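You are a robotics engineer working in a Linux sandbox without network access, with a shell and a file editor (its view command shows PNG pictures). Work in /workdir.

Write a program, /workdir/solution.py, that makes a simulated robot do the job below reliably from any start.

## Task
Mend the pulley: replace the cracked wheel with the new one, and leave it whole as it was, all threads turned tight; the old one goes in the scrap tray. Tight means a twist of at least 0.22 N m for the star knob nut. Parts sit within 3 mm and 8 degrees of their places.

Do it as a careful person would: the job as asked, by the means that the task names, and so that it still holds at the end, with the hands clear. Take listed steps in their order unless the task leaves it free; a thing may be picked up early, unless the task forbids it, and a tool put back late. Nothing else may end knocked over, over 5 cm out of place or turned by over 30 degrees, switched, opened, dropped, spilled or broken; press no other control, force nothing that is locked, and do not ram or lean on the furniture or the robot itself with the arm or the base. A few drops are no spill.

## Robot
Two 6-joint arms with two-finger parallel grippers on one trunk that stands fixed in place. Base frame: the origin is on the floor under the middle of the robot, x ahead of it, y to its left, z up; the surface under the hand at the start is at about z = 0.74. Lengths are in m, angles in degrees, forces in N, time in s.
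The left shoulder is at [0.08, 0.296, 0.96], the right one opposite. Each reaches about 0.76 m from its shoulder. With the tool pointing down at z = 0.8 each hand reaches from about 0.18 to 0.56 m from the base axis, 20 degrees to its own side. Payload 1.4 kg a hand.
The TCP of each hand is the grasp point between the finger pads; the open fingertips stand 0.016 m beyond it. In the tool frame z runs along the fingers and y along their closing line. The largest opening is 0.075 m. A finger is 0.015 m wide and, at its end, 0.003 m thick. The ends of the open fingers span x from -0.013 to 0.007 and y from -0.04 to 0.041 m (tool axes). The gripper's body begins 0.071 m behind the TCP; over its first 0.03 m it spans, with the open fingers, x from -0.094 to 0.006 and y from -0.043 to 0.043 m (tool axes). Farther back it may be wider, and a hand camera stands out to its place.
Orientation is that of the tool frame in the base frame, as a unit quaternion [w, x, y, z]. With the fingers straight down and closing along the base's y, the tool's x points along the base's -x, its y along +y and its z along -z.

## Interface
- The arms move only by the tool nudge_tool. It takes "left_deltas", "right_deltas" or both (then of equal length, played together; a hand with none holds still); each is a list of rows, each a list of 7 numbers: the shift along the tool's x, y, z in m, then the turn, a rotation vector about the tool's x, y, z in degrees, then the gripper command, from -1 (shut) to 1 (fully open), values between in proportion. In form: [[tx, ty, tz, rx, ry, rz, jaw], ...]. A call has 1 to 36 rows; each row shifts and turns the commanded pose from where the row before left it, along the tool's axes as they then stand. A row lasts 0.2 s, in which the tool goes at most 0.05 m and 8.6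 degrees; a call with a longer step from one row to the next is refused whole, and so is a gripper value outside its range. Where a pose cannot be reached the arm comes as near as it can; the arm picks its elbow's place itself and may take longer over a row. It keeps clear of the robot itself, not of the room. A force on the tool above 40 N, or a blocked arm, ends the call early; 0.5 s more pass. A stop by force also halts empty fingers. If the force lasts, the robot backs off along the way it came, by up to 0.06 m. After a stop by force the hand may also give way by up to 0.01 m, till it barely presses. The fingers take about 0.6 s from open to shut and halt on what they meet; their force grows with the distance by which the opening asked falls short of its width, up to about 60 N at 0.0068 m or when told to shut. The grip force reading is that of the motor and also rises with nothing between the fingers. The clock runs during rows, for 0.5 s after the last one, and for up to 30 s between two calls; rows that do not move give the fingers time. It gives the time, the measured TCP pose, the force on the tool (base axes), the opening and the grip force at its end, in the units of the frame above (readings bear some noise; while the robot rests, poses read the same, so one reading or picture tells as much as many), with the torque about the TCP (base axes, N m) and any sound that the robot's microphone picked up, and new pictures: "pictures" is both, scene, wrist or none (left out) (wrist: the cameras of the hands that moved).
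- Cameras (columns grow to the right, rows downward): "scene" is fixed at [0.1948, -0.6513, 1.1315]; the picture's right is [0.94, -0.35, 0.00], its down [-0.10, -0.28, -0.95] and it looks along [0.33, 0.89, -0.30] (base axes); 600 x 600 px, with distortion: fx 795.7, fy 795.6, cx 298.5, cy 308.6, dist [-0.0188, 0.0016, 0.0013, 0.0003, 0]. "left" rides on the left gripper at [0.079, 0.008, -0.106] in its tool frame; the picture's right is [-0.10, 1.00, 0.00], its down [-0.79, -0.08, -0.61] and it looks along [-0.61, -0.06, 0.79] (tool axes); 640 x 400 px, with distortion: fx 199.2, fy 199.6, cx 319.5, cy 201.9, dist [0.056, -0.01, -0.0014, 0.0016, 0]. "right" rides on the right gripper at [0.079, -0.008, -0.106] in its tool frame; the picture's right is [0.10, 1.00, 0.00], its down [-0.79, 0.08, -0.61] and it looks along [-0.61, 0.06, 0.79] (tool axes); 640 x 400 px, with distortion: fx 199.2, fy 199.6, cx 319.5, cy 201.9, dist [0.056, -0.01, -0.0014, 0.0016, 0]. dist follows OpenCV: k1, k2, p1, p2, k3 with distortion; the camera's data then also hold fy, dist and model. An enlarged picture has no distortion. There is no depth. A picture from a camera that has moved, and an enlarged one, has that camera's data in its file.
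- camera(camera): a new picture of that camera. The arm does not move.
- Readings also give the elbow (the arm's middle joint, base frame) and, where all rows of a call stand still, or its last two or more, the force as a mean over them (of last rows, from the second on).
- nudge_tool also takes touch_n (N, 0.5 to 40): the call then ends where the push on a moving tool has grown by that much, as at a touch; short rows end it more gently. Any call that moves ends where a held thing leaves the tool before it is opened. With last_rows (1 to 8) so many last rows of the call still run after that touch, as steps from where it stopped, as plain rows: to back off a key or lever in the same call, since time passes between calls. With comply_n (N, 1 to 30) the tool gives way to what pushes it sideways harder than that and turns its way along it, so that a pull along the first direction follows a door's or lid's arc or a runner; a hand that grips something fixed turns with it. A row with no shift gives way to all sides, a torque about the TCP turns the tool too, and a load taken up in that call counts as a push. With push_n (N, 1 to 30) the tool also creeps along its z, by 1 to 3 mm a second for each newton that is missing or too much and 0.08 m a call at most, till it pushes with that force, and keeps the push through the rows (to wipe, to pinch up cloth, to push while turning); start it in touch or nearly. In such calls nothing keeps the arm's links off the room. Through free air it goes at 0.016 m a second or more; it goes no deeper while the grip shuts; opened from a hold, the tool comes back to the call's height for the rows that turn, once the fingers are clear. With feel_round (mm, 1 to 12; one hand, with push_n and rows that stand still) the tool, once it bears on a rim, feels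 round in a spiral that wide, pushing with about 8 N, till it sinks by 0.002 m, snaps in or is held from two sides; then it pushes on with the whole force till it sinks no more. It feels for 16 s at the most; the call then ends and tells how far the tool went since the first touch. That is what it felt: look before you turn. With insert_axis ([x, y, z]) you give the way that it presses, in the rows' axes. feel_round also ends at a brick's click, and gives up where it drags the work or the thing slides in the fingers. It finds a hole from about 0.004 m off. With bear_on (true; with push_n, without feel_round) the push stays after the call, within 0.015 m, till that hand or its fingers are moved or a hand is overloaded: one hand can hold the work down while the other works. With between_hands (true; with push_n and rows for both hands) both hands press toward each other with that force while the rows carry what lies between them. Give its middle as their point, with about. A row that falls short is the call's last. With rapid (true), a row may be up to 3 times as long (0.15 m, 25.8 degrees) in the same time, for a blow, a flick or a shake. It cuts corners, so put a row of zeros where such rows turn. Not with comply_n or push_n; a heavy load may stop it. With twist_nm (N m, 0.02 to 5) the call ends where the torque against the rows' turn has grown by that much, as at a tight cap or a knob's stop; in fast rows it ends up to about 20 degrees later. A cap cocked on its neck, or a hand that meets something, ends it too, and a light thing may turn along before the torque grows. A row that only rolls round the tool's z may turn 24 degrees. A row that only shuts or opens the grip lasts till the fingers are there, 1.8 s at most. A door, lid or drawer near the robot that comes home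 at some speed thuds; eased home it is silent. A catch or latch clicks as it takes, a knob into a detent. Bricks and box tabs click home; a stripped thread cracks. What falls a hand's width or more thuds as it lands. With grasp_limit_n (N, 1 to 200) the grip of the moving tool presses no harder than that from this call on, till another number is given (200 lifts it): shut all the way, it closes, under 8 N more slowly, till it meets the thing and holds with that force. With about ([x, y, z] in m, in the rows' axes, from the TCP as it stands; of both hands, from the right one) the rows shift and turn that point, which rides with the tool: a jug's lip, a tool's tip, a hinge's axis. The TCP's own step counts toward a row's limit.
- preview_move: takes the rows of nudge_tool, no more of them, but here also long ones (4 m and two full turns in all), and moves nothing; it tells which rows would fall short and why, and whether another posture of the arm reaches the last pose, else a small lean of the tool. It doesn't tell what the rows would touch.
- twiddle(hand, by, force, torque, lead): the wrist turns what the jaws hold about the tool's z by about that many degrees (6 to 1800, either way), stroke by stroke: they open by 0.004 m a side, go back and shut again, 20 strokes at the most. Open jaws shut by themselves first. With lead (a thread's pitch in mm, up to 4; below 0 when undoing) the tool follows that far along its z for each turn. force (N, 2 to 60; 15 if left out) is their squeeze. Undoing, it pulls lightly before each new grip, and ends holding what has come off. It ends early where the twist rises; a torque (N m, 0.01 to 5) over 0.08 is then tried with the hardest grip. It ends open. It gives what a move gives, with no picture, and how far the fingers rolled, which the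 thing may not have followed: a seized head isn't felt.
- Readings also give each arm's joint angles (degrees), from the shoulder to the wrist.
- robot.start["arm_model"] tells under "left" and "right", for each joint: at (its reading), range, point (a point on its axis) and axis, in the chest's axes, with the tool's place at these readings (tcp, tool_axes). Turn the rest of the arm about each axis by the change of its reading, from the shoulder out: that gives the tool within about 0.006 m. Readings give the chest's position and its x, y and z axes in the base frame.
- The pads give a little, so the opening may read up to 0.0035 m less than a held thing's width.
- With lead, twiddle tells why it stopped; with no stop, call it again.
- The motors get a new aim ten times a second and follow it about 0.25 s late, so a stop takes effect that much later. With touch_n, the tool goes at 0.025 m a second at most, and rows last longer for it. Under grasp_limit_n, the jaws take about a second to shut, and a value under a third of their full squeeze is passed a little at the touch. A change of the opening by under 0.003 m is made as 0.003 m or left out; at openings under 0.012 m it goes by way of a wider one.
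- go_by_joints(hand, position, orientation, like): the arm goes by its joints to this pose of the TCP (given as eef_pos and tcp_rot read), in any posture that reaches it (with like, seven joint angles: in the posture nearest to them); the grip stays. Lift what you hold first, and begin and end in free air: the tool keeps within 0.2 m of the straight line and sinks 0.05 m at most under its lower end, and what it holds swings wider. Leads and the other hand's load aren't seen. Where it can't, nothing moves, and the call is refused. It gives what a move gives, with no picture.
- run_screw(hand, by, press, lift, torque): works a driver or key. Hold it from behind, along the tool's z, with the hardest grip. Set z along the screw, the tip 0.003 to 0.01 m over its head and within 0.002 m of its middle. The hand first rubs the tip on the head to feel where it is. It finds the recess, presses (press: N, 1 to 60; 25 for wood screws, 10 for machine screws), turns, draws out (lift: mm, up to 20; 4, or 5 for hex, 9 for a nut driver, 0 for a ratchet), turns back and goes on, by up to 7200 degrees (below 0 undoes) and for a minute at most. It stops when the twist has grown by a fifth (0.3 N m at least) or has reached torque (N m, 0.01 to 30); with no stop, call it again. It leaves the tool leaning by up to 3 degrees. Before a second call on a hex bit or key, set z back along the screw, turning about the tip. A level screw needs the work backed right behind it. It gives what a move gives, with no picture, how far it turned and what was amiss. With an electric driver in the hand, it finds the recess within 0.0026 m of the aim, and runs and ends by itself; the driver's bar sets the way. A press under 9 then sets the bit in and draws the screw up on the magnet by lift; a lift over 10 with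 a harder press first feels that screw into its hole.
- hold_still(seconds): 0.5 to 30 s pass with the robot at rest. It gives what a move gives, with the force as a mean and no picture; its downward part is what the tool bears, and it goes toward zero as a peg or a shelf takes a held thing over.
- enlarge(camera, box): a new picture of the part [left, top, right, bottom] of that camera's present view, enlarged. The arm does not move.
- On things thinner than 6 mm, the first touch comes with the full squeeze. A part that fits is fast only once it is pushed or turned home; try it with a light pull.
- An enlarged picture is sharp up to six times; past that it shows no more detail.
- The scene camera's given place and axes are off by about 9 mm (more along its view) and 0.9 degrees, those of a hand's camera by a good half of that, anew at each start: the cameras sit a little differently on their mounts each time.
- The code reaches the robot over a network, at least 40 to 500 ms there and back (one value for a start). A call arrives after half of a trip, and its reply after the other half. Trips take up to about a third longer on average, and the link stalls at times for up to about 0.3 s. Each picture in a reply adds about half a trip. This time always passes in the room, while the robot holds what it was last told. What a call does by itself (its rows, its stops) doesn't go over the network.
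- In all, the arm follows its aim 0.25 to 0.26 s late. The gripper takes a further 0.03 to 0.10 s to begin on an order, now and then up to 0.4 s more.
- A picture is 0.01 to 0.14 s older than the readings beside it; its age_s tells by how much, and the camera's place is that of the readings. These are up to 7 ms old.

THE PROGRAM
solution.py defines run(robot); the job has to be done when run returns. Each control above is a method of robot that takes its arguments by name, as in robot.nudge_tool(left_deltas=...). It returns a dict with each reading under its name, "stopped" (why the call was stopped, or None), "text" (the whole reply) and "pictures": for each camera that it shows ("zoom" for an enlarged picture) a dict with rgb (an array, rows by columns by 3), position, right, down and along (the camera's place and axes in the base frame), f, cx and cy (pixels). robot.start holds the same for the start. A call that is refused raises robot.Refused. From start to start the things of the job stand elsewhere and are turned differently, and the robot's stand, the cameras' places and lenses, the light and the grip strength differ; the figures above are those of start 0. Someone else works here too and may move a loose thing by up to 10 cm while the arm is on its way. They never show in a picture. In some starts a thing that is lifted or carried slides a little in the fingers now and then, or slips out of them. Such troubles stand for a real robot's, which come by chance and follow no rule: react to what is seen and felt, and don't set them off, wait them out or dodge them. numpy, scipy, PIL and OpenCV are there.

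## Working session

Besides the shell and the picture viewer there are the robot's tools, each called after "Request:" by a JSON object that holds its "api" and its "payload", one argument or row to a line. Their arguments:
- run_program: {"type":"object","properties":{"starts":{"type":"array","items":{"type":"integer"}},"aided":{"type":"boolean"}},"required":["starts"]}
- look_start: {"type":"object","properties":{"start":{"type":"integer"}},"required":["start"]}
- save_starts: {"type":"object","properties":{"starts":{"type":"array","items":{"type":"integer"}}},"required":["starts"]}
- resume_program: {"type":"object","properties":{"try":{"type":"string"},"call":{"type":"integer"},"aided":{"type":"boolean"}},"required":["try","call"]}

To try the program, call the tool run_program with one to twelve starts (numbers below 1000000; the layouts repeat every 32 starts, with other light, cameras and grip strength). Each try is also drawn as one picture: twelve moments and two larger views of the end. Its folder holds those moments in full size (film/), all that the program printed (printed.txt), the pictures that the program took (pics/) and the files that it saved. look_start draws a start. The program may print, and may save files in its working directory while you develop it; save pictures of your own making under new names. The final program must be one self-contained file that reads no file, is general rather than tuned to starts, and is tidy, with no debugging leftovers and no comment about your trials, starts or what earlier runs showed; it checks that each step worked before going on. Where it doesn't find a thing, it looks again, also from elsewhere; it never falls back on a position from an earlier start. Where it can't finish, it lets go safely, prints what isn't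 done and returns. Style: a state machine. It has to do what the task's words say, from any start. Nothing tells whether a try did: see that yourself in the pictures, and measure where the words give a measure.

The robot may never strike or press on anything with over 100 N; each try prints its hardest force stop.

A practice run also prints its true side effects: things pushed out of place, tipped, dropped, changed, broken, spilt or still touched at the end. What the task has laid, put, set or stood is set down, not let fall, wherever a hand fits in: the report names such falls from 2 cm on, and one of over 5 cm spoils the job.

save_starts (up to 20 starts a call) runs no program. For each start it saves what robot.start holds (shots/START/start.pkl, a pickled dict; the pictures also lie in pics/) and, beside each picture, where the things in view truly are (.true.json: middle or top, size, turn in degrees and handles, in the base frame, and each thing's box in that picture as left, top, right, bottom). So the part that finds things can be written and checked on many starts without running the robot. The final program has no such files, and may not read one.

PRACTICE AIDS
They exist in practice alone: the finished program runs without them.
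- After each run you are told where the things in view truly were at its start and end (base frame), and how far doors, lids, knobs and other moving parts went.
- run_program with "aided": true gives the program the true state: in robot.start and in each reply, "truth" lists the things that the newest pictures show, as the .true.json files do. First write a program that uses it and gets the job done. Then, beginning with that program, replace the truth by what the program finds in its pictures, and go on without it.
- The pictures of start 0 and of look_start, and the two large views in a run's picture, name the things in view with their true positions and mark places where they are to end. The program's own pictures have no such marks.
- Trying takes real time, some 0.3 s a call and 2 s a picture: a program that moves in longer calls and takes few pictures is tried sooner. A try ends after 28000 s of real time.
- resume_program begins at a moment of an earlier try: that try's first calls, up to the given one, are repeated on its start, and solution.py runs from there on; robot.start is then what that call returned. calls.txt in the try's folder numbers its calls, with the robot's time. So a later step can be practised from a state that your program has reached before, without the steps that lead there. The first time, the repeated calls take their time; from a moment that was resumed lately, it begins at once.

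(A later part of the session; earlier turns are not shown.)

```bash
cd /workdir && ls && wc -l src/* && cat build.sh
```

```text
__pycache__
build.sh
cams.pkl
ed.py
ex.py
exp.py
exp_full.py
exp_mix.py
exp_prev.py
fg.pkl
g.pkl
kin.py
lg.sh
lib0.py
mont.py
off.py
old
pics
plot.py
rect.py
runs
shots
solution.py
src
src_v1
src_v2
src_v3
start0
summ.py
t28.py
t29.py
t30.py
t31.py
t32.py
t33.py
t34.py
t35.py
t36.py
t37.py
t38.py
t39.py
tr.sh
   174 src/a_geom.py
   168 src/b_model.py
   264 src/c_vision.py
   325 src/d_arm.py
   214 src/e_bench.py
   334 src/f_hands.py
   136 src/g_knobs.py
   335 src/g_more.py
   219 src/h_job.py
   145 src/y_debug.py
  2314 total
#!/bin/sh
# build.sh EXP : dev build with experiment file
cd /workdir; cat src/[a-h]_*.py src/y_debug.py $1 > solution.py; python3 -m py_compile solution.py
```

```bash
cd /workdir && cat src/a_geom.py src/b_model.py
```

```text
import collections
import enum
import itertools
import math

import cv2
import numpy as np
from scipy.spatial import ConvexHull
from scipy.spatial.transform import Rotation

# ----------------------------------------------------------------------------------------------
# Rigid poses (4 x 4 matrices; millimetres and degrees throughout)
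# ----------------------------------------------------------------------------------------------

UP = np.array([0.0, 0.0, 1.0])


def turn(rotvec):
    return Rotation.from_rotvec(np.radians(rotvec)).as_matrix()


def rotvec(R):
    return np.degrees(Rotation.from_matrix(R).as_rotvec())


def pose(p=(0, 0, 0), R=None):
    T = np.eye(4)
    T[:3, 3] = p
    if R is not None:
        T[:3, :3] = R
    return T


def upright(p, yaw=0.0):
    return pose(p, turn([0, 0, yaw]))


def inverse(T):
    return pose(-T[:3, :3].T @ T[:3, 3], T[:3, :3].T)


def apply(T, points):
    return np.asarray(points, float) @ T[:3, :3].T + T[:3, 3]


def moved(T, step):
    """T shifted by step[:3] and turned about its own origin by step[3:], in the outer axes."""
    return pose(T[:3, 3] + step[:3], turn(step[3:]) @ T[:3, :3])


def shifted(T, shift):
    return pose(T[:3, 3] + shift, T[:3, :3])


def difference(A, B):
    """The step that moves B to A."""
    return np.r_[A[:3, 3] - B[:3, 3], rotvec(A[:3, :3] @ B[:3, :3].T)]


def between(A, B, share):
    return moved(A, difference(B, A) * share)


def unit(v):
    v = np.asarray(v, float)
    return v / np.maximum(np.linalg.norm(v, axis=-1, keepdims=True), 1e-12)


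def norm(v):
    return float(np.linalg.norm(v))


def wrap(angle, period=360.0):
    return (angle + period / 2) % period - period / 2


def yaw_of(T):
    return math.degrees(math.atan2(T[1, 0] - T[0, 1], T[0, 0] + T[1, 1]))


def lean_of(T):
    return math.degrees(math.acos(np.clip(T[2, 2], -1, 1)))


# ----------------------------------------------------------------------------------------------
# Shapes: every thing is a stack of slabs, each an outline drawn up between two heights
# ----------------------------------------------------------------------------------------------

def circle(radius, lobes=0, depth=0.0):
    a = np.linspace(0, 2 * np.pi, 72, endpoint=False)
    r = radius - depth * (1 - np.cos(lobes * a)) / 2
    return np.c_[r * np.cos(a), r * np.sin(a)]


def oblong(x, y, size_x, size_y, corner):
    points = []
    for k, (sx, sy) in enumerate([(1, 1), (-1, 1), (-1, -1), (1, -1)]):
        a = np.radians(np.linspace(0, 90, 7 if corner > 2 else 2) + 90 * k)
        points.append(np.c_[x + sx * (size_x / 2 - corner) + corner * np.cos(a),
                            y + sy * (size_y / 2 - corner) + corner * np.sin(a)])
    return np.vstack(points)


def hull_planes(points):
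    return np.unique(np.round(ConvexHull(points).equations, 6), axis=0)


class Slab:
    """`hole` marks an inner outline, of which only the rim is looked for. Holes and hollow slabs hide nothing."""

    def __init__(self, outline, low, high, colour, bevel=0.0, hole=False, spacing=2.0, seen=True, hollow=False):
        self.low, self.high, self.colour, self.bevel = low, high, colour, bevel
        self.hole, self.seen, self.corners = hole, seen, outline
        sides = np.roll(outline, -1, 0) - outline
        lengths = np.linalg.norm(sides, axis=1)
        self.corner_normals = unit(np.c_[sides[:, 1], -sides[:, 0]])
        ends = np.cumsum(lengths)
        at = (np.arange(max(16, int(ends[-1] / spacing))) + 0.5)
        at *= ends[-1] / len(at)
        k = np.searchsorted(ends, at)
        self.points = outline[k] + sides[k] * (1 - (ends[k] - at) / lengths[k])[:, None]
        self.normals = self.corner_normals[k]
        coarse = outline[::3] if len(outline) > 40 else outline
        self.vertices = np.vstack([np.c_[coarse, np.full(len(coarse), z)] for z in (low, high)])
        self.planes = None if hole or hollow else hull_planes(self.vertices)

    def distance(self, points):
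        """How far points lie outside the outline, seen from above."""
        return (points[:, :2] @ self.corner_normals.T - (self.corners * self.corner_normals).sum(1)).max(1)

    def edges(self, eye):
        """Points on the edges facing `eye`: places, directions, outward ways, and which are outlines."""
        found = []
        flat = np.c_[self.normals, np.zeros(len(self.normals))]
        along = np.cross(UP, flat)
        side_seen = ((eye[:2] - self.points) * self.normals).sum(1) > 0
        for z, sign in ((self.high, 1), (self.low, -1)):
            face_seen = (eye[2] - z) * sign > 0
            at = np.c_[self.points, np.full(len(self.points), z)]
            across = unit(np.cross(along, at - eye))
            middle = unit(flat + sign * UP)
            if self.hole:
                if face_seen:
                    across *= np.sign((across * flat).sum(1))[:, None]
                    found.append((at, along, across, np.zeros(len(at), bool)))
                continue
            across *= np.sign((across * (flat if face_seen else middle)).sum(1))[:, None]
            rim = side_seen != face_seen
            at = at + self.bevel * (np.where(rim[:, None], across, middle) - flat - sign * UP)
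            keep = side_seen | face_seen
            found.append((at[keep], along[keep], across[keep], rim[keep]))
        if not self.hole and self.high - self.low > 3:
            front = ((eye[:2] - self.corners) * self.corner_normals).sum(1) > 0
            heights = np.arange(self.low + 1.5, self.high - 1.0, 2.0)
            for k in np.nonzero(front != np.roll(front, 1))[0]:
                at = np.c_[np.tile(self.corners[k], (len(heights), 1)), heights]
                across = unit(np.cross(UP, at - eye))
                across *= np.sign(across[:, :2] @ (self.corner_normals[k] + self.corner_normals[k - 1]))[:, None]
                found.append((at, np.tile(UP, (len(at), 1)), across, np.ones(len(at), bool)))
        if not found:
            return np.zeros((0, 3)), np.zeros((0, 3)), np.zeros((0, 3)), np.zeros(0, bool)
        return tuple(np.concatenate(part) for part in zip(*found))


def hidden(planes, eye, points, margin):
    """Which of the sight lines from `eye` to `points` pass through the convex solid `planes`."""
    start = planes[:, :3] @ eye + planes[:, 3] - margin
    rays = points - eye
    rate = rays @ planes[:, :3].T
    with np.errstate(divide="ignore", invalid="ignore"):
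        cross = -start / rate
    enter = np.where(rate < 0, cross, -np.inf).max(1)
    leave = np.where(rate >= 0, cross, np.inf).min(1)
    return (enter < leave) & (leave > 0) & (enter < 1 - (2.5 * abs(margin) + 0.8) / np.linalg.norm(rays, axis=1))


# ----------------------------------------------------------------------------------------------
# The things of the job. The board frame has its origin on the board, under the block's middle.
# ----------------------------------------------------------------------------------------------

BOARD_HEIGHT, TABLE = 749.0, -9.0
BOARD_X, BOARD_Y = (-115.0, 205.0), (-390.0, 390.0)
STUD_OFFSET, STUD_TOP = 36.0, 57.0
WHEEL_SEAT, SPACER_SEAT, COVER_SEAT, WASHER_SEAT, KNOB_SEAT = 9.0, 29.5, 42.0, 47.0, 51.0
RAIL_Y, RAIL_TOP = 220.0, 10.0
TRAY_FLOOR = 4.0


def batten(x, y, size_x, size_y, height, spacing=2.5):
    return Slab(oblong(x, y, size_x, size_y, 0.01), 0.0, height, "wood", spacing=spacing)


def board_slabs():
    slabs = [Slab(oblong(sum(BOARD_X) / 2, 0, BOARD_X[1] - BOARD_X[0] - 0.6, 780, 0.01), -9, 0, "board", spacing=12)]
    for sign in (1, -1):
        slabs += [batten(30.4, sign * 37.5, 10.9, 34.7, 6.6), batten(-30.4, sign * 37.5, 10.9, 34.7, 6.6),
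                  batten(0, sign * 76.4, 35.6, 10.9, 6.6), batten(135.1 + sign * 6, 0, 3.5, 179.7, 7.3, 7),
                  batten(0, RAIL_Y + sign * 40, 79.7, 7.5, 9.4, 3.5)]
    return slabs


def base_slabs():
    slabs = [Slab(oblong(0, 0, 48, 140, 12), 0, 4.8, "red", 0.3, spacing=2.5)]
    for y in (STUD_OFFSET, -STUD_OFFSET):
        slabs += [Slab(circle(11) + [0, y], 4.8, 9, "steel", 0.3), Slab(circle(6) + [0, y], 9, 41.5, "steel", seen=False),
                  Slab(circle(3.9) + [0, y], 41.5, STUD_TOP, "steel", 1.2)]
    return slabs


def ring(radius, height, colour, spacing=2.0):
    return Slab(circle(radius), height, height, colour, hole=True, spacing=spacing)


def wheel_slabs(radius, colour):
    return [Slab(circle(radius - 1), 0, 1, colour, spacing=3.5), Slab(circle(radius), 1, 4, colour, spacing=3.5),
            Slab(circle(radius - 6), 4, 16, colour, seen=False), Slab(circle(radius), 16, 19, colour, spacing=3.5),
            Slab(circle(radius - 1.4), 19, 19.6, colour, seen=False), ring(7.7, 20, "bore"), ring(12.2, 20, "steel"),
            ring(radius * 0.8, 20, "bore", 3.5), ring(radius - 1, 20, colour, 2.5)]


def spacer_slabs():
    return [Slab(circle(6.7), 11, 11, "bore", hole=True), Slab(circle(11), 0, 12, "brass", 0.5, spacing=1.5)]


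def cover_slabs():
    holes = [Slab(circle(5) + [0, y], 4.8, 4.8, "steel", hole=True) for y in (STUD_OFFSET, -STUD_OFFSET)]
    return holes + [Slab(oblong(0, 0, 48, 140, 12), 0.1, 4.8, "red", 0.3)]


def washer_slabs():
    return [Slab(circle(5.1), 3.8, 3.8, "steel", hole=True), Slab(circle(13), 0, 4, "steel", 0.3, spacing=1.5)]


def knob_slabs():
    return [ring(4.2, 0, "bore", 1.5), Slab(circle(10), 0, 7.9, "black", 0.3, spacing=1.5),
            Slab(circle(17.85, 6, 2.35), 7.9, 21, "black", 0.6, spacing=1.5)]


def tray_slabs():
    walls = [Slab(oblong(53.5 * x, 53.5 * y, 110 - 107 * abs(x), 110 - 107 * abs(y), 0.01), 0, 25, "yellow", seen=False)
             for x, y in ((1, 0), (-1, 0), (0, 1), (0, -1))]
    return walls + [Slab(oblong(0, 0, 110, 110, 12), 0, TRAY_FLOOR, "yellow", seen=False),
                    Slab(oblong(0, 0, 109.4, 109.4, 12), 0, 25, "yellow", 0.5, spacing=4, hollow=True)]


class Thing:
    """A rigid thing, with its origin in the middle of its underside."""

    def __init__(self, name, slabs, stud=None, seat=0.0, width=0.0, waist=0.0, depth=0.0, period=0.0):
        self.name, self.slabs = name, slabs
        self.stud, self.seat = stud, seat       # where it belongs on the block: on which stud, and how high
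        self.width, self.waist = width, waist   # how wide it is between the fingers, and at what height
        self.depth = depth                      # how far below its waist the fingertips reach in a good grip
        self.period = period                    # the turn after which it looks the same; 0 if it is round
        self.height = max(slab.high for slab in slabs)
        self.radius = max(np.linalg.norm(slab.corners, axis=1).max() for slab in slabs)
        self.solids = [slab for slab in slabs if slab.planes is not None and slab.colour != "board"]
        self.vertices = np.vstack([slab.vertices for slab in self.solids])
        self.skin = np.vstack([np.c_[slab.points, np.full(len(slab.points), height)]
                               for slab in self.solids for height in (slab.low, slab.high)])
        self.pose = None                        # in the board frame, as last known
        self.grip = None                        # in the tool frame, while a hand holds it
        self.lost = False                       # whether it has to be looked for

    @property
    def known(self):
        return self.pose is not None and not self.lost

    @property
    def place(self):
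        return self.pose[:3, 3].copy()

    @property
    def middle(self):
        return apply(self.pose, (0, 0, self.waist))

    @property
    def top(self):
        return apply(self.pose, self.vertices)[:, 2].max()

    def lying(self, point, R):
        """Its pose with the axes R, its middle over a point and its lowest part at that point's height."""
        return pose(np.r_[point[:2] - R[:2, 2] * self.waist, point[2] - (self.vertices @ R[2]).min()], R)


# A finger's cross-sections in the tool frame: z, front x, back x, thickness.
FINGER = [(16.0, -5.9, 3.55, 2.03), (14.5, -8.6, 5.0, 2.44), (-11.8, -30.1, 4.7, 7.3),
          (-30.0, -41.2, 4.5, 15.0), (-71.0, -80.0, 5.0, 36.0)]


def finger_rings(gap, side):
    inner = gap / 2 + 0.3
    return np.array([[[front, side * inner, z], [back, side * inner, z],
                      [back, side * (inner + thick), z], [front, side * (inner + thick), z]]
                     for z, front, back, thick in FINGER])


def hand_solids(gap):
    """The gripper as convex solids in the tool frame."""
    solids = [hull_planes([[x, y, z] for x in (-94, 12) for y in (-75, 75) for z in (-64, -200)])]
    for side in (1, -1):
        rings = finger_rings(gap, side)
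        solids += [hull_planes(np.vstack(rings[a:b])) for a, b in ((0, 3), (2, 4), (3, 5))]
    return solids


def finger_outline(gap, eye):
    """Points on the outline of both fingers' lower parts as seen from `eye`, all in the tool frame."""
    found, solids = [], []
    for side in (1, -1):
        rings = finger_rings(gap, side)
        for a, b, count in zip(rings, rings[1:], (3, 16, 8)):
            middle = (a.mean(0) + b.mean(0)) / 2
            solids.append(hull_planes(np.vstack([a, b])))
            normals = unit(np.cross(np.roll(a, -1, 0) - a, b - a))
            normals *= np.sign(((a - middle) * normals).sum(1))[:, None]
            front = ((eye - a) * normals).sum(1) > 0
            lines = [(a[k], b[k], count) for k in range(4) if front[k] != front[k - 1]]
            if a[0, 2] == FINGER[0][0]:
                lines += [(a[k], a[(k + 1) % 4], 5) for k in range(4) if front[k]]
            for p, q, n in lines:
                at = p + (q - p) * ((np.arange(n) + 0.5) / n)[:, None]
                out = unit(np.cross(q - p, at - eye))
                out *= np.sign(((at - middle) * out).sum(1))[:, None]
                found.append((at, np.tile(unit(q - p), (n, 1)), out))
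    at, along, out = (np.concatenate(part) for part in zip(*found))
    free = ~np.any([hidden(planes, eye, at + 0.7 * out, 0.0) for planes in solids], axis=0)
    return at[free], along[free], out[free]


def hand_points(gap):
    """Points on the side of the gripper and its camera that faces the work, in the tool frame."""
    points = [[x, y, -71] for x in np.linspace(-94, 6, 7) for y in np.linspace(-43, 43, 6)]
    points += [[x, y, -101] for x in np.linspace(-94, 20, 6) for y in (-65, 65)]
    points += [[x, y, z] for x, z in ((45, -100), (68, -88), (88, -98), (104, -112), (112, -130)) for y in (-30, 0, 30)]
    for side in (1, -1):
        rings = finger_rings(gap, side)
        for a, b in zip(rings, rings[1:]):
            for share in (0, 0.33, 0.66):
                ring = a + (b - a) * share
                points += [*ring, (ring[0] + ring[1]) / 2, (ring[2] + ring[3]) / 2]
    return np.array(points, float)
```

```bash
cd /workdir && cat src/c_vision.py
```

```text
# ----------------------------------------------------------------------------------------------
# Vision: shapes are fitted to the edges in pictures
# ----------------------------------------------------------------------------------------------

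# How log(red, green, blue) differs between the inside of an edge and its outside.
CONTRAST = {"red": (1, -1, 0), "board": (1, -1, 0), "wood": (0.4, 1, -0.9), "black": (-1, 0, 0), "white": (0, 0, 1),
            "olive": (0, 0, 0), "yellow": (0, 1, -1), "brass": (0, 0, 0), "steel": (0, 0, 0),
            "bore": (-0.3, -0.3, -0.3), "crease": (0.3, 0.3, 0.3)}
# The least and the most of log(green), log(red / green) and log(blue / green) that a colour shows.
TINTS = {"red": ((0, 0.55, -9), (9, 9, 9)), "black": ((0, -0.3, -0.7), (4.55, 0.35, 9)),
         "white": ((4.6, -0.1, -0.24), (9, 0.16, 9)), "steel": ((4.2, -0.1, -0.3), (9, 0.22, 9)),
         "olive": ((3.6, 0, -9), (9, 0.42, -0.36)), "brass": ((3.6, 0, -9), (9, 0.55, -0.42)),
         "yellow": ((0, 0, -9), (9, 0.55, -0.7))}


class View:
    def __init__(self, picture):
        self.rgb = picture["rgb"]
        self.size = np.array(self.rgb.shape[1::-1])
        self.focal = np.array([picture["f"], picture.get("fy", picture["f"])], float)
        self.centre = np.array([picture["cx"], picture["cy"]], float)
        self.distortion = np.array(picture.get("dist", np.zeros(5)), float)
        axes = np.c_[picture["right"], picture["down"], picture["along"]]
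        self.told = pose(np.array(picture["position"]) * 1000, Rotation.from_matrix(axes).as_matrix())
        self.image = cv2.GaussianBlur(self.rgb.astype(np.float32), (0, 0), 0.7)
        self.camera = self.tool = self.gap = None       # in the board frame, once the picture has been fitted
        self.unclaimed = None                           # during a search: where no known thing explains an edge

    def project(self, points):
        x, y = np.moveaxis(points[..., :2] / np.maximum(points[..., 2:], 1.0), -1, 0)
        k1, k2, p1, p2 = self.distortion[:4]
        r2 = np.minimum(x * x + y * y, 4.5)
        gain = 1 + k1 * r2 + k2 * r2 * r2
        return np.stack([x * gain + 2 * p1 * x * y + p2 * (r2 + 2 * x * x),
                         y * gain + p1 * (r2 + 2 * y * y) + 2 * p2 * x * y], -1) * self.focal + self.centre

    def rays(self, pixels):
        rays = np.c_[(pixels - self.centre) / self.focal, np.ones(len(pixels))] * 100
        for _ in range(6):
            rays[:, :2] += 80 * (pixels - self.project(rays)) / self.focal
        return unit(rays)

    def shows(self, points, pixels):
        return (points[..., 2] > 25) & (pixels > 3).all(-1) & (pixels < self.size - 4).all(-1)

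    def colours(self, pixels, image=None):
        pixels = np.clip(pixels, -1e4, 1e4).astype(np.float32)
        return cv2.remap(self.image if image is None else image, pixels[..., 0], pixels[..., 1], cv2.INTER_LINEAR,
                         borderMode=cv2.BORDER_REPLICATE)


class Edges:
    """Model edge points: places, directions, outward ways and the colour contrast expected across them."""

    def __init__(self, at, along, out, contrast):
        self.at, self.along, self.out, self.contrast = at, along, out, contrast


def unhidden(points, eye, solids, own=None):
    """Which points `eye` can see past the solids, given as (pose, planes, margin, slab)."""
    free = np.ones(len(points), bool)
    for T, planes, margin, slab in solids:
        if slab is own and own is not None or not free.any():
            continue
        back = inverse(T)
        free[free] = ~hidden(planes, apply(back, eye), apply(back, points[free]), margin)
    return free


def visible_edges(placed, eye, solids):
    """The edges of the (pose, slab) pairs in `placed` that `eye` can see."""
    found = [(np.zeros((0, 3)),) * 4]
    for T, slab in placed:
        if not slab.seen:
            continue
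        at, along, out, rim = slab.edges(apply(inverse(T), eye))
        keep = at[:, 2] > {"wood": 1.2, "board": -1.0}.get(slab.colour, -np.inf)
        at, along, out = apply(T, at), along @ T[:3, :3].T, out @ T[:3, :3].T
        keep[keep] = unhidden(at[keep], eye, solids, slab)
        crease = CONTRAST["crease" if slab.colour in ("wood", "board", "red", "white") else "steel"]
        contrast = np.where((rim | slab.hole)[:, None], CONTRAST[slab.colour], crease)
        found.append((at[keep], along[keep], out[keep], contrast[keep]))
    return Edges(*(np.concatenate(part) for part in zip(*found)))


def edge_candidates(view, camera, edges, origin, spread):
    """For each edge point the likeliest picture edges across it.

    Gives how each point's pixel offset grows as the model moves about `origin`, the candidates' offsets and
    scores, the offsets' prior spread and the precision that can be had; None if the search would be too wide.
    """
    back = inverse(camera)
    local = apply(back, edges.at)
    pixels = view.project(local)
    inside = view.shows(local, pixels)
    if inside.sum() < 4:
        return None
    local, pixels = local[inside], pixels[inside]
    slopes = np.stack([(view.project(local + 0.1 * back[:3, k]) - pixels) / 0.1 for k in range(3)], -1)
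    tangent = unit(np.einsum("nij,nj->ni", slopes, edges.along[inside]))
    normal = np.c_[tangent[:, 1], -tangent[:, 0]]
    normal *= np.where(np.einsum("ni,nij,nj->n", normal, slopes, edges.out[inside]) < 0, -1, 1)[:, None]
    pull = np.einsum("ni,nij->nj", normal, slopes)
    rows = np.c_[pull, np.radians(np.cross(edges.at[inside] - origin, pull))]
    doubt = np.sqrt(np.einsum("ni,ij,nj->n", rows, spread, rows))
    precision = np.hypot(0.45, 0.15 * np.linalg.norm(pull, axis=1))
    reach = int(np.percentile(2.5 * doubt + 3 * precision, 90)) + 2
    if reach > 45 and view.focal[0] > 300 and not view.distortion.any():
        return None
    steps = np.arange(-min(reach, 45) - 2, min(reach, 45) + 3)
    line = pixels[:, None] + steps[None, :, None] * normal[:, None]
    profile = sum(view.colours(line + side * tangent[:, None]) for side in (-1.5, 0.0, 1.5)) / 3
    change = np.linalg.norm(profile[:, 2:] - profile[:, :-2], axis=2) / 2
    before, here, after = change[:, :-2], change[:, 1:-1], change[:, 2:]
    strength = here * np.sqrt(100 / (profile[:, 2:-2].mean(2) + 15))
    logs = np.log(profile + 10)
    agree = np.einsum("nlc,nc->nl", logs[:, :-4] - logs[:, 4:], edges.contrast[inside])
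    scores = (here > before) & (here >= after) & (strength > 2.5)
    scores = scores * np.minimum(strength / 9, 1) * np.clip(0.75 + 12 * agree, 0.08, 1)
    if view.unclaimed is not None:
        scores = scores * view.colours(line[:, 2:-2], view.unclaimed)
    offsets = steps[2:-2] + 0.5 * (before - after) / np.minimum(before - 2 * here + after, -1e-6)
    likely = scores * np.exp(-0.25 * steps[2:-2] ** 2 / (doubt ** 2 + 4 * precision ** 2)[:, None])
    best = np.argsort(-likely, axis=1)[:, :4]
    return rows, np.take_along_axis(offsets, best, 1), np.take_along_axis(scores, best, 1), doubt, precision


class Fit:
    """A fitted pose, its covariance, the share of edge points that were met, their number, and how well they were met."""

    def __init__(self, T, spread, support=0.0, count=0, grade=0.0):
        self.pose, self.spread, self.support, self.count, self.grade = T, spread, support, count, grade


def fit_pose(shots, prior, spread, sign=1, rounds=3):
    """Fit one pose to pictures. `shots(T)` lists (view, camera pose, edges) if the pose is T.

    `sign` is 1 where the edges move with the pose and -1 where the camera does.
    """
    T, search, weight = prior, spread, np.linalg.inv(spread)
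    result = Fit(prior, spread)
    for done in range(rounds):
        found = [edge_candidates(view, camera, edges, T[:3, 3], search) for view, camera, edges in shots(T)]
        found = [part for part in found if part is not None]
        if not found:
            return result
        rows, offsets, scores, doubt, precision = (np.concatenate(part) for part in zip(*found))
        rows = sign * rows
        pulled = difference(prior, T)

        def settle(step, blurs):
            for blur in blurs:
                width = np.hypot(precision, blur * doubt)
                miss = offsets - (rows @ step)[:, None]
                odds = scores * np.exp(-0.5 * (miss / width[:, None]) ** 2)
                share = odds / (odds.sum(1, keepdims=True) + 0.15) / (6 * width[:, None] ** 2)
                normal = rows.T @ (rows * share.sum(1)[:, None]) + weight
                step = np.linalg.solve(normal, rows.T @ (share * offsets).sum(1) + weight @ pulled)
            merit = np.log(odds.sum(1) + 0.15).sum() / 6 - 0.5 * (step - pulled) @ weight @ (step - pulled)
            return merit, step, normal

        starts = [np.zeros(6)]
        if done == 0 and np.median(doubt / precision) > 2:
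            values, ways = np.linalg.eigh(search)
            starts += list(np.random.default_rng(0).normal(size=(24, 6)) * np.sqrt(np.abs(values)) @ ways.T)
        _, step, normal = max((settle(start, (0.7, 0.5, 0.35, 0.25, 0.18, 0.12, 0.06, 0.0, 0.0)) for start in starts),
                              key=lambda outcome: outcome[0])
        miss = np.abs(offsets - (rows @ step)[:, None]) / precision[:, None]
        T = moved(T, step)
        result = Fit(T, np.linalg.inv(normal), float(((scores * (miss < 2)).max(1) > 0.25).mean()), len(rows),
                     float((scores * np.exp(-miss ** 2 / 8)).max(1).mean()))
        search = 0.08 * search + 2 * result.spread
    return result


def spread_of(shift, rise, tilt, spin):
    return np.diag(np.square([shift, shift, rise, tilt, tilt, spin], dtype=float))


def held_fixed(spread, way):
    """The spread with next to no freedom left along one way."""
    free = np.eye(6) - 0.99 * np.outer(way, way)
    return free @ spread @ free


def fit_fingers(shots, nominal):
    """The tool's pose in its camera's frame, from (view, opening) pairs that show the bare fingers."""
    start, best = nominal, None
    for view, gap in shots:
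        def one(T, view=view, gap=gap):
            return [(view, np.eye(4), finger_edges(T, gap))]
        trial = fit_pose(one, nominal, spread_of(5, 5, 0.5, 0.5), rounds=4)
        if best is None or trial.support > best:
            start, best = trial.pose, trial.support
    prior = pose(start[:3, 3], nominal[:3, :3])
    return fit_pose(lambda T: [(view, np.eye(4), finger_edges(T, gap)) for view, gap in shots],
                    prior, spread_of(2, 2, 0.4, 0.4), rounds=4)


def finger_edges(T, gap):
    at, along, out = finger_outline(gap, inverse(T)[:3, 3])
    return Edges(apply(T, at), along @ T[:3, :3].T, out @ T[:3, :3].T, np.tile(CONTRAST["black"], (len(at), 1)))


def tinted(colours, name):
    """Which colours could be the named one."""
    red, green, blue = np.moveaxis(np.log(colours + 8), -1, 0)
    tints, (least, most) = np.stack([green, red - green, blue - green], -1), TINTS[name]
    return ((tints > least) & (tints < most)).all(-1)


def red_patches(view, camera, height):
    """The middles of red patches that have about the block's size if they lie at `height`, the nearest first."""
    red = view.image[..., 0] - view.image[..., 1:].max(2) > 0.33 * (view.image[..., 0] + 15)
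    count, labels = cv2.connectedComponents(cv2.morphologyEx(red.astype(np.uint8), cv2.MORPH_CLOSE, np.ones((9, 9))))
    patches = []
    for label in range(1, count):
        rows, columns = np.nonzero(labels == label)
        if len(rows) < 150:
            continue
        rays = view.rays(np.c_[columns, rows].astype(float)) @ camera[:3, :3].T
        if rays[:, 2].max() > -0.15:
            continue
        points = camera[:2, 3] + rays[:, :2] * ((height - camera[2, 3]) / rays[:, 2:])
        middle, sides, _ = cv2.minAreaRect(points.astype(np.float32))
        if 90 < max(sides) < 240 and 30 < min(sides) < 140 and norm(middle) < 750:
            patches.append(np.array(middle))
    return sorted(patches, key=lambda middle: norm(middle - camera[:2, 3]))


def unclaimed_part(view, explained, horizon):
    """A mask of the picture without the `explained` model edges and all that lies beyond x = `horizon`."""
    columns, rows = np.meshgrid(*(np.arange(1.5, size, 4) for size in view.size))
    rays = view.rays(np.c_[columns.ravel(), rows.ravel()]) @ view.camera[:3, :3].T
    near = rays[:, 0] * view.camera[2, 3] < (horizon - view.camera[0, 3]) * -rays[:, 2]
    mask = cv2.resize((near & (rays[:, 2] < -0.2)).reshape(rows.shape).astype(np.float32), view.rgb.shape[1::-1])
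    ends = apply(inverse(view.camera), explained.at[:, None] + explained.along[:, None] * [[-3.5], [3.5]])
    pixels = view.project(ends)
    cv2.polylines(mask, np.round(pixels[view.shows(ends, pixels).all(1)]).astype(np.int32), False, 0.0, 2)
    return mask


def edge_field(view, blur):
    """Which way the picture's unclaimed edges run, as doubled angles."""
    logs = np.log(view.image + 20)
    gx, gy = (cv2.Sobel(logs, cv2.CV_32F, k, 1 - k) / 8 for k in (1, 0))
    xx, xy, yy = (gx * gx).sum(2), (gx * gy).sum(2), (gy * gy).sum(2)
    weight = view.unclaimed / (xx + yy + 0.025 ** 2)
    field = cv2.GaussianBlur(np.dstack([(xx - yy) * weight, 2 * xy * weight]), (0, 0), blur)
    field[[0, -1]] = field[:, [0, -1]] = 0
    return field


def match_scores(view, field, edges, shifts):
    """How well the edges, moved by each of the shifts, run along those of the picture."""
    every = max(1, len(edges.at) // 40) if len(shifts) > 700 else 1
    back = inverse(view.camera)
    local = (apply(back, edges.at[::every]) + (shifts @ back[:3, :3].T)[:, None]).astype(np.float32)
    along = (edges.along[::every] @ back[:3, :3].T).astype(np.float32)
    x, y = (along[:, k] - local[..., k] * along[:, 2] / local[..., 2] for k in (0, 1))
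    found = view.colours(view.project(local), field)
    return ((found[..., 0] * (y * y - x * x) - found[..., 1] * 2 * x * y) / (x * x + y * y + 1e-6)).mean(1)
```

```bash
cd /workdir && cat src/d_arm.py
```

```text
# ----------------------------------------------------------------------------------------------
# An arm: its kinematics, where its tool truly is, and its moves
# ----------------------------------------------------------------------------------------------

FINGERS_DOWN = np.diag([-1.0, 1.0, -1.0])
FULL_OPENING = 75.0
SLACK = 0.13            # the play of a joint either way, in degrees
PRESSING = 4.0          # an upward force on the tool that friction alone does not explain, in newtons


class Trouble(Exception):
    """A step did not work."""


def attitude(heading, tilt):
    """The tool's axes with the pads upright and the fingers tilted forward, toward `heading`."""
    return turn([0, 0, heading]) @ turn([0, -tilt, 0]) @ FINGERS_DOWN


def pad_point(length):
    """The point between the middles of the pads that lies this far up the fingers, in the tool frame."""
    return np.array([-1.2 - 0.38 * length, 0.0, 16.0 - 0.92 * length])


def reaching(point, depth, heading, tilt):
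    """The tool's pose with `point` between the middles of the pads and the fingertips `depth` below it."""
    R = attitude(heading, tilt)
    length = (depth - 4.7 * abs(math.sin(math.radians(tilt)))) / math.cos(math.radians(tilt - 22.5))
    return pose(point - R @ pad_point(length), R)


def swung(tool, axis, angle, rise=0.0):
    """The tool's pose after a turn about the upright line through `axis`."""
    return upright(np.r_[axis[:2], rise], angle) @ pose(np.r_[-axis[:2], 0]) @ tool


def heading_of(tool):
    return math.degrees(math.atan2(-tool[0, 1], tool[1, 1]))


def tilt_of(tool):
    return math.degrees(math.atan2(-tool[2, 0], -tool[2, 2]))


class Chain:
    """The kinematics of one arm in the base frame."""

    JOINTS = [0, 1, 3, 4, 5, 6]

    def __init__(self, model, chest):
        self.rest = np.array(model["at"], float)[self.JOINTS]
        self.limits = np.array(model["range"], float)[self.JOINTS]
        self.points = apply(chest, np.array(model["point"])[self.JOINTS] * 1000)
        self.axes = unit(np.array(model["axis"])[self.JOINTS]) @ chest[:3, :3].T
        self.tool = chest @ pose(np.array(model["tcp"]) * 1000,
                                 Rotation.from_matrix(np.array(model["tool_axes"]).T).as_matrix())

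    def forward(self, angles):
        """The tool's pose, its Jacobian, and the joints' places."""
        T, points, axes = np.eye(4), [], []
        for point, axis, R in zip(self.points, self.axes, turn(self.axes * (angles - self.rest)[:, None])):
            points.append(apply(T, point))
            axes.append(T[:3, :3] @ axis)
            T = T @ pose(point - R @ point, R)
        tool, points, axes = T @ self.tool, np.array(points), np.array(axes)
        return tool, np.r_[np.radians(np.cross(axes, tool[:3, 3] - points)).T, axes.T], points

    def solve(self, tool):
        """Joint angles for a tool pose with the elbow up, or None."""
        away = tool[:3, 3] - self.points[0]
        swing = math.degrees(math.atan2(away[1], away[0]))
        angles = np.array([swing * self.axes[0, 2], 40, 80, 35, 90, 0])
        angles[5] = wrap(heading_of(tool) - swing) * -self.axes[0, 2]
        scale = np.array([1, 1, 1, 4, 4, 4.0])
        for _ in range(25):
            here, jacobian, _ = self.forward(angles)
            miss, jacobian = difference(tool, here) * scale, jacobian * scale[:, None]
            if norm(miss) < 0.2:
                return angles
            step = np.linalg.solve(jacobian.T @ jacobian + 0.02 * np.eye(6), jacobian.T @ miss)
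            angles = np.clip(angles + step * min(1.0, 25 / np.abs(step).max()), *self.limits.T)
        return None

    def ease(self, tool):
        """How many degrees the pose leaves to the joints' ends and to a stretched elbow; below 0 out of reach."""
        angles = self.solve(tool)
        if angles is None:
            return -1.0
        return float(min((angles - self.limits[:, 0]).min(), (self.limits[:, 1] - angles).min(), (angles[2] - 25) / 2))


class Arm:
    """Moves one arm by true poses in the board frame.

    The readings miss the true pose by joint offsets, sag and play. A Kalman filter learns these from the
    hand's camera; its last six states hold what the others leave unexplained around the present posture.
    """

    DOUBTS = ([0.5, 0.5, 0.5, 2.5, 2.5, 2.5] + [1.5] * 3 + [25, 25, 6] + [0.7] * 3 + [0.6] * 3
              + [0.06, 0.1, 0.8, 0.8] + [0.04] * 6 + [0.7] * 3 + [0.15] * 3)

    def __init__(self, robot, side):
        start = robot.start
        self.robot, self.side = robot, side
        self.chain = Chain(start["arm_model"][side],
                           pose(np.array(start["chest position"]) * 1000, np.array(start["chest axes"], float).T))
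        self.play = np.zeros(6)
        self.reading = self.angles = None
        self.start_over(np.eye(4))
        self.take(start)
        self.aim = self.reading.copy()
        self.unloaded = np.zeros(6)     # the strain when the tool was last brought to a pose in free air
        self.jaw = FULL_OPENING
        self.mount = inverse(View(start["pictures"][side]).told) @ self.reading      # the tool seen from its camera
        self.load = None
        self.parked = False

    def start_over(self, board, wrist=(0, 0)):
        """Forget all that was learnt. `board` is a first guess at the board frame in the base frame."""
        self.board = board
        self.state = np.zeros(len(self.DOUBTS))
        self.state[3:5], self.state[-12] = wrist, -SLACK
        self.covariance = np.diag(np.square(self.DOUBTS))

    def take(self, reply):
        w, x, y, z = reply[self.side + "_tcp_rot"]
        reading = pose(np.array(reply[self.side + "_eef_pos"]) * 1000, Rotation.from_quat([x, y, z, w]).as_matrix())
        angles = np.array(reply[self.side + "_joint angles"], float)[Chain.JOINTS]
        if self.reading is not None:
            step = difference(reading, self.reading)
            change = angles - self.angles
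            if np.abs(change).max() < 3:
                change = np.linalg.lstsq(self.chain.forward(angles)[1], step, rcond=1e-3)[0]
            self.play = np.clip(self.play + change / SLACK, -1, 1)
            self.unsettle(min(1.0, 0.12 + norm(step[:3]) / 120 + norm(step[3:]) / 50))
        self.reading, self.angles = reading, angles
        self.gap = reply[self.side + "_finger_gap"] * 1000
        self.force = np.array(reply[self.side + "_ft_force"], float)
        self.torque = np.array(reply[self.side + "_ft_torque"], float)
        self.fresh = reply.get("pictures", {}).get(self.side)       # the picture taken since the last move
        self.reply = reply

    def unsettle(self, share):
        """Forget this share of what is known about the local error."""
        keep = math.sqrt(max(0.0, 1 - share))
        self.state[-6:] *= keep
        self.covariance[-6:] *= keep
        self.covariance[:, -6:] *= keep
        self.covariance[-6:, -6:] += np.diag(np.square(self.DOUBTS[-6:])) * share * max(1.0, share) * 2

    def causes(self, angles):
        """How each state of the filter moves the tool at these joint angles."""
        tool, jacobian, joints = self.chain.forward(angles)
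        masses = [(1, 14, joints[1:3].mean(0)), (2, 10, joints[2:4].mean(0)), (3, 8, joints[4]),
                  (4, 10, joints[5] + 40 * tool[:3, 2])]
        moments = [sum(np.cross(at - joints[k], -weight * UP) @ jacobian[3:, k]
                       for first, weight, at in masses if first >= k) / 1000 for k in range(1, 5)]
        moments = np.array(moments) - [12, 6.3, 0.9, 0]
        return np.c_[jacobian, np.r_[np.zeros((3, 3)), jacobian[3:, 3:]], np.eye(6)[:, :3],
                     np.kron(np.eye(2), tool[:3, :3]), jacobian[:, 1:5] * moments, jacobian * self.play, np.eye(6)]

    @property
    def tool(self):
        return inverse(self.board) @ moved(self.reading, self.causes(self.angles) @ self.state)

    @property
    def camera(self):
        return self.tool @ inverse(self.mount)

    def spread(self):
        causes, axes = self.causes(self.angles), np.kron(np.eye(2), self.board[:3, :3].T)
        return axes @ causes @ self.covariance @ causes.T @ axes.T

    def learn(self, fit):
        """Take in a tool pose that was fitted to pictures with this filter's prediction as its prior."""
        causes = np.kron(np.eye(2), self.board[:3, :3].T) @ self.causes(self.angles)
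        before = causes @ self.covariance @ causes.T
        gain = self.covariance @ causes.T @ np.linalg.inv(before)
        self.state = self.state + gain @ difference(fit.pose, self.tool)
        self.covariance = self.covariance - gain @ (before - fit.spread) @ gain.T
        self.board = shifted(self.board, -self.state[9:12])
        self.state[9:12] = 0

    def as_read(self, tool):
        """What the readings will say when the tool truly has this pose."""
        true = self.board @ tool
        angles = self.chain.solve(moved(true, -self.causes(self.angles) @ self.state))
        return moved(true, -self.causes(self.angles if angles is None else angles) @ self.state)

    def ease(self, tool):
        return self.chain.ease(moved(self.board @ tool, -self.causes(self.angles) @ self.state))

    def rows_to(self, aim, stride, swing, least=1):
        """Rows that take the aim straight to a new one."""
        step = difference(aim, self.aim)
        count = max(least, math.ceil(norm(step[:3]) / stride), math.ceil(norm(step[3:]) / swing))
        rows = []
        for _ in range(count):
            back = self.aim[:3, :3].T
            rows.append([*(back @ step[:3] / count / 1000).tolist(), *(back @ step[3:] / count).tolist(),
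                         float(np.clip(2 * self.jaw / FULL_OPENING - 1, -1, 1))])
            self.aim = moved(self.aim, step / count)
        return rows

    def run(self, rows, picture=False, **options):
        """Play rows and let the arm settle. Gives why they were stopped, or None; a lost load is Trouble."""
        rows = rows + self.rows_to(self.aim, 1.0, 1.0, least=3)
        for first in range(0, len(rows), 36):
            shot = picture and first + 36 >= len(rows)
            reply = self.robot.nudge_tool(**{self.side + "_deltas": rows[first:first + 36]},
                                          pictures="wrist" if shot else "none", **options)
            self.take(reply)
            stopped = reply["stopped"]
            if stopped:
                self.aim = self.reading.copy()
                break
            if "out of reach" in reply["text"]:
                stopped = "out of reach"
                self.draw_back()
                break
        if self.load is not None:
            self.load.pose = self.tool @ self.load.grip
            if self.gap < self.load.width - 8:
                thing, self.load = self.load, None
                thing.grip, thing.lost = None, True
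                self.set_jaw(self.gap + 12)
                raise Trouble("the %s slipped out of the fingers" % thing.name)
        return stopped

    def draw_back(self):
        """Rows that fell short leave the aim unknown; give the arm a new one a little nearer to its shoulder."""
        inward = unit(np.r_[(self.chain.points[0] - self.reading[:3, 3])[:2], 0])
        self.aim = shifted(self.reading, 4 * inward + 4 * UP)
        x, y, z, w = Rotation.from_matrix(self.aim[:3, :3]).as_quat().tolist()
        self.take(self.robot.go_by_joints(hand=self.side, position=(self.aim[:3, 3] / 1000).tolist(),
                                          orientation=[w, x, y, z], like=np.insert(self.angles, 2, 0).tolist()))

    @property
    def strain(self):
        """How far the aim lies from the tool, which friction, weight and contact hold back."""
        return difference(self.aim, self.reading)

    def travel(self, tools, stride=16.0, swing=7.0, **options):
        """Go through true poses in free air."""
        offset = self.strain * 0.4
        offset[2] = np.clip(self.strain[2], 0, 12)
        aims = [moved(self.as_read(tool), offset) for tool in tools]
        return self.run([row for aim in aims for row in self.rows_to(aim, stride, swing)], **options)

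    def follow(self, tools, stride=8.0, swing=8.2, **options):
        """Go through true poses, of which the first is meant to be the present one."""
        offset = difference(self.aim, self.as_read(tools[0]))
        aims = [moved(self.as_read(tool), offset) for tool in tools[1:]]
        return self.run([row for aim in aims for row in self.rows_to(aim, stride, swing)], **options)

    def shift(self, step, stride=6.0, swing=4.0, least=1, **options):
        """Move the aim by a step given in the board's axes."""
        step = np.kron(np.eye(2), self.board[:3, :3]) @ step
        return self.run(self.rows_to(moved(self.aim, step), stride, swing, least), **options)

    def correction(self, tool):
        """A step toward a pose. Small misses are partly chance, so they are not made up in full."""
        miss = difference(tool, self.tool)
        miss[:2] *= 0.7 if norm(miss[:2]) < 2.5 else 0.9
        miss[3:] *= 0.8
        return miss

    def gently(self, step):
        """Make a step, but push sideways on nothing harder than a few millimetres of strain do."""
        push = ((self.strain - self.unloaded)[:3] @ self.board[:3, :3] + step[:3])[:2]
        step[:2] -= push * max(0.0, 1 - 5.0 / max(norm(push), 1e-6))
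        return self.shift(step, stride=4)

    def home_in(self, tool, aside=1.0, below=1.0, above=1.0, tries=8):
        """Nudge the tool until it is no farther beside, below and above a pose than this."""
        for _ in range(tries):
            miss, step = difference(tool, self.tool), self.correction(tool)
            level = -above < miss[2] < below
            if level and norm(miss[:2]) < aside and norm(miss[3:]) < 1.0:
                break
            if level or (miss[2] < 0 and self.force[2] > PRESSING):
                step[2] = 0
            if norm(self.strain[:2] + step[:2]) > 20 + norm(step[:2]) or self.shift(step):
                break
        self.unloaded = self.strain

    def creep_down(self, tool):
        """Come down to a pose in small steps, and only while straight over it."""
        for _ in range(14):
            miss, step = difference(tool, self.tool), self.correction(tool)
            centred = norm(miss[:2]) < 0.8 + 0.25 * max(0.0, -miss[2])
            if centred and miss[2] > -1.0 or miss[2] > 1.5 or self.force[2] > PRESSING:
                break
            step[2] = -2.5 if centred else 0.0
            self.gently(step)

    def rise_to(self, height, **options):
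        """Go straight up until the tool is at least at this height."""
        over = self.tool
        for _ in range(6):
            short = height - self.tool[2, 3]
            if short <= 0:
                return True
            step = self.correction(over)
            step[2] = short + 2 + max(0.0, -self.strain[2])
            if self.strain[2] > 22 or self.shift(step, stride=8.0, **options):
                break
        return self.tool[2, 3] >= height

    def set_jaw(self, opening, **options):
        self.jaw = float(np.clip(opening, 0, FULL_OPENING))
        return self.run([], **options)

    def snapshot(self):
        self.fresh = self.fresh or self.robot.camera(camera=self.side)["pictures"][self.side]
        return View(self.fresh)

    def enlarged(self, view, point, times):
        """An enlarged view about a point given in the camera's frame."""
        half = view.size / times / 2
        middle = np.clip(view.project(np.asarray(point, float)), half, view.size - half)
        box = [int(v) for v in np.r_[middle - half, middle + half]]
        return View(self.robot.enlarge(camera=self.side, box=box)["pictures"]["zoom"])
```

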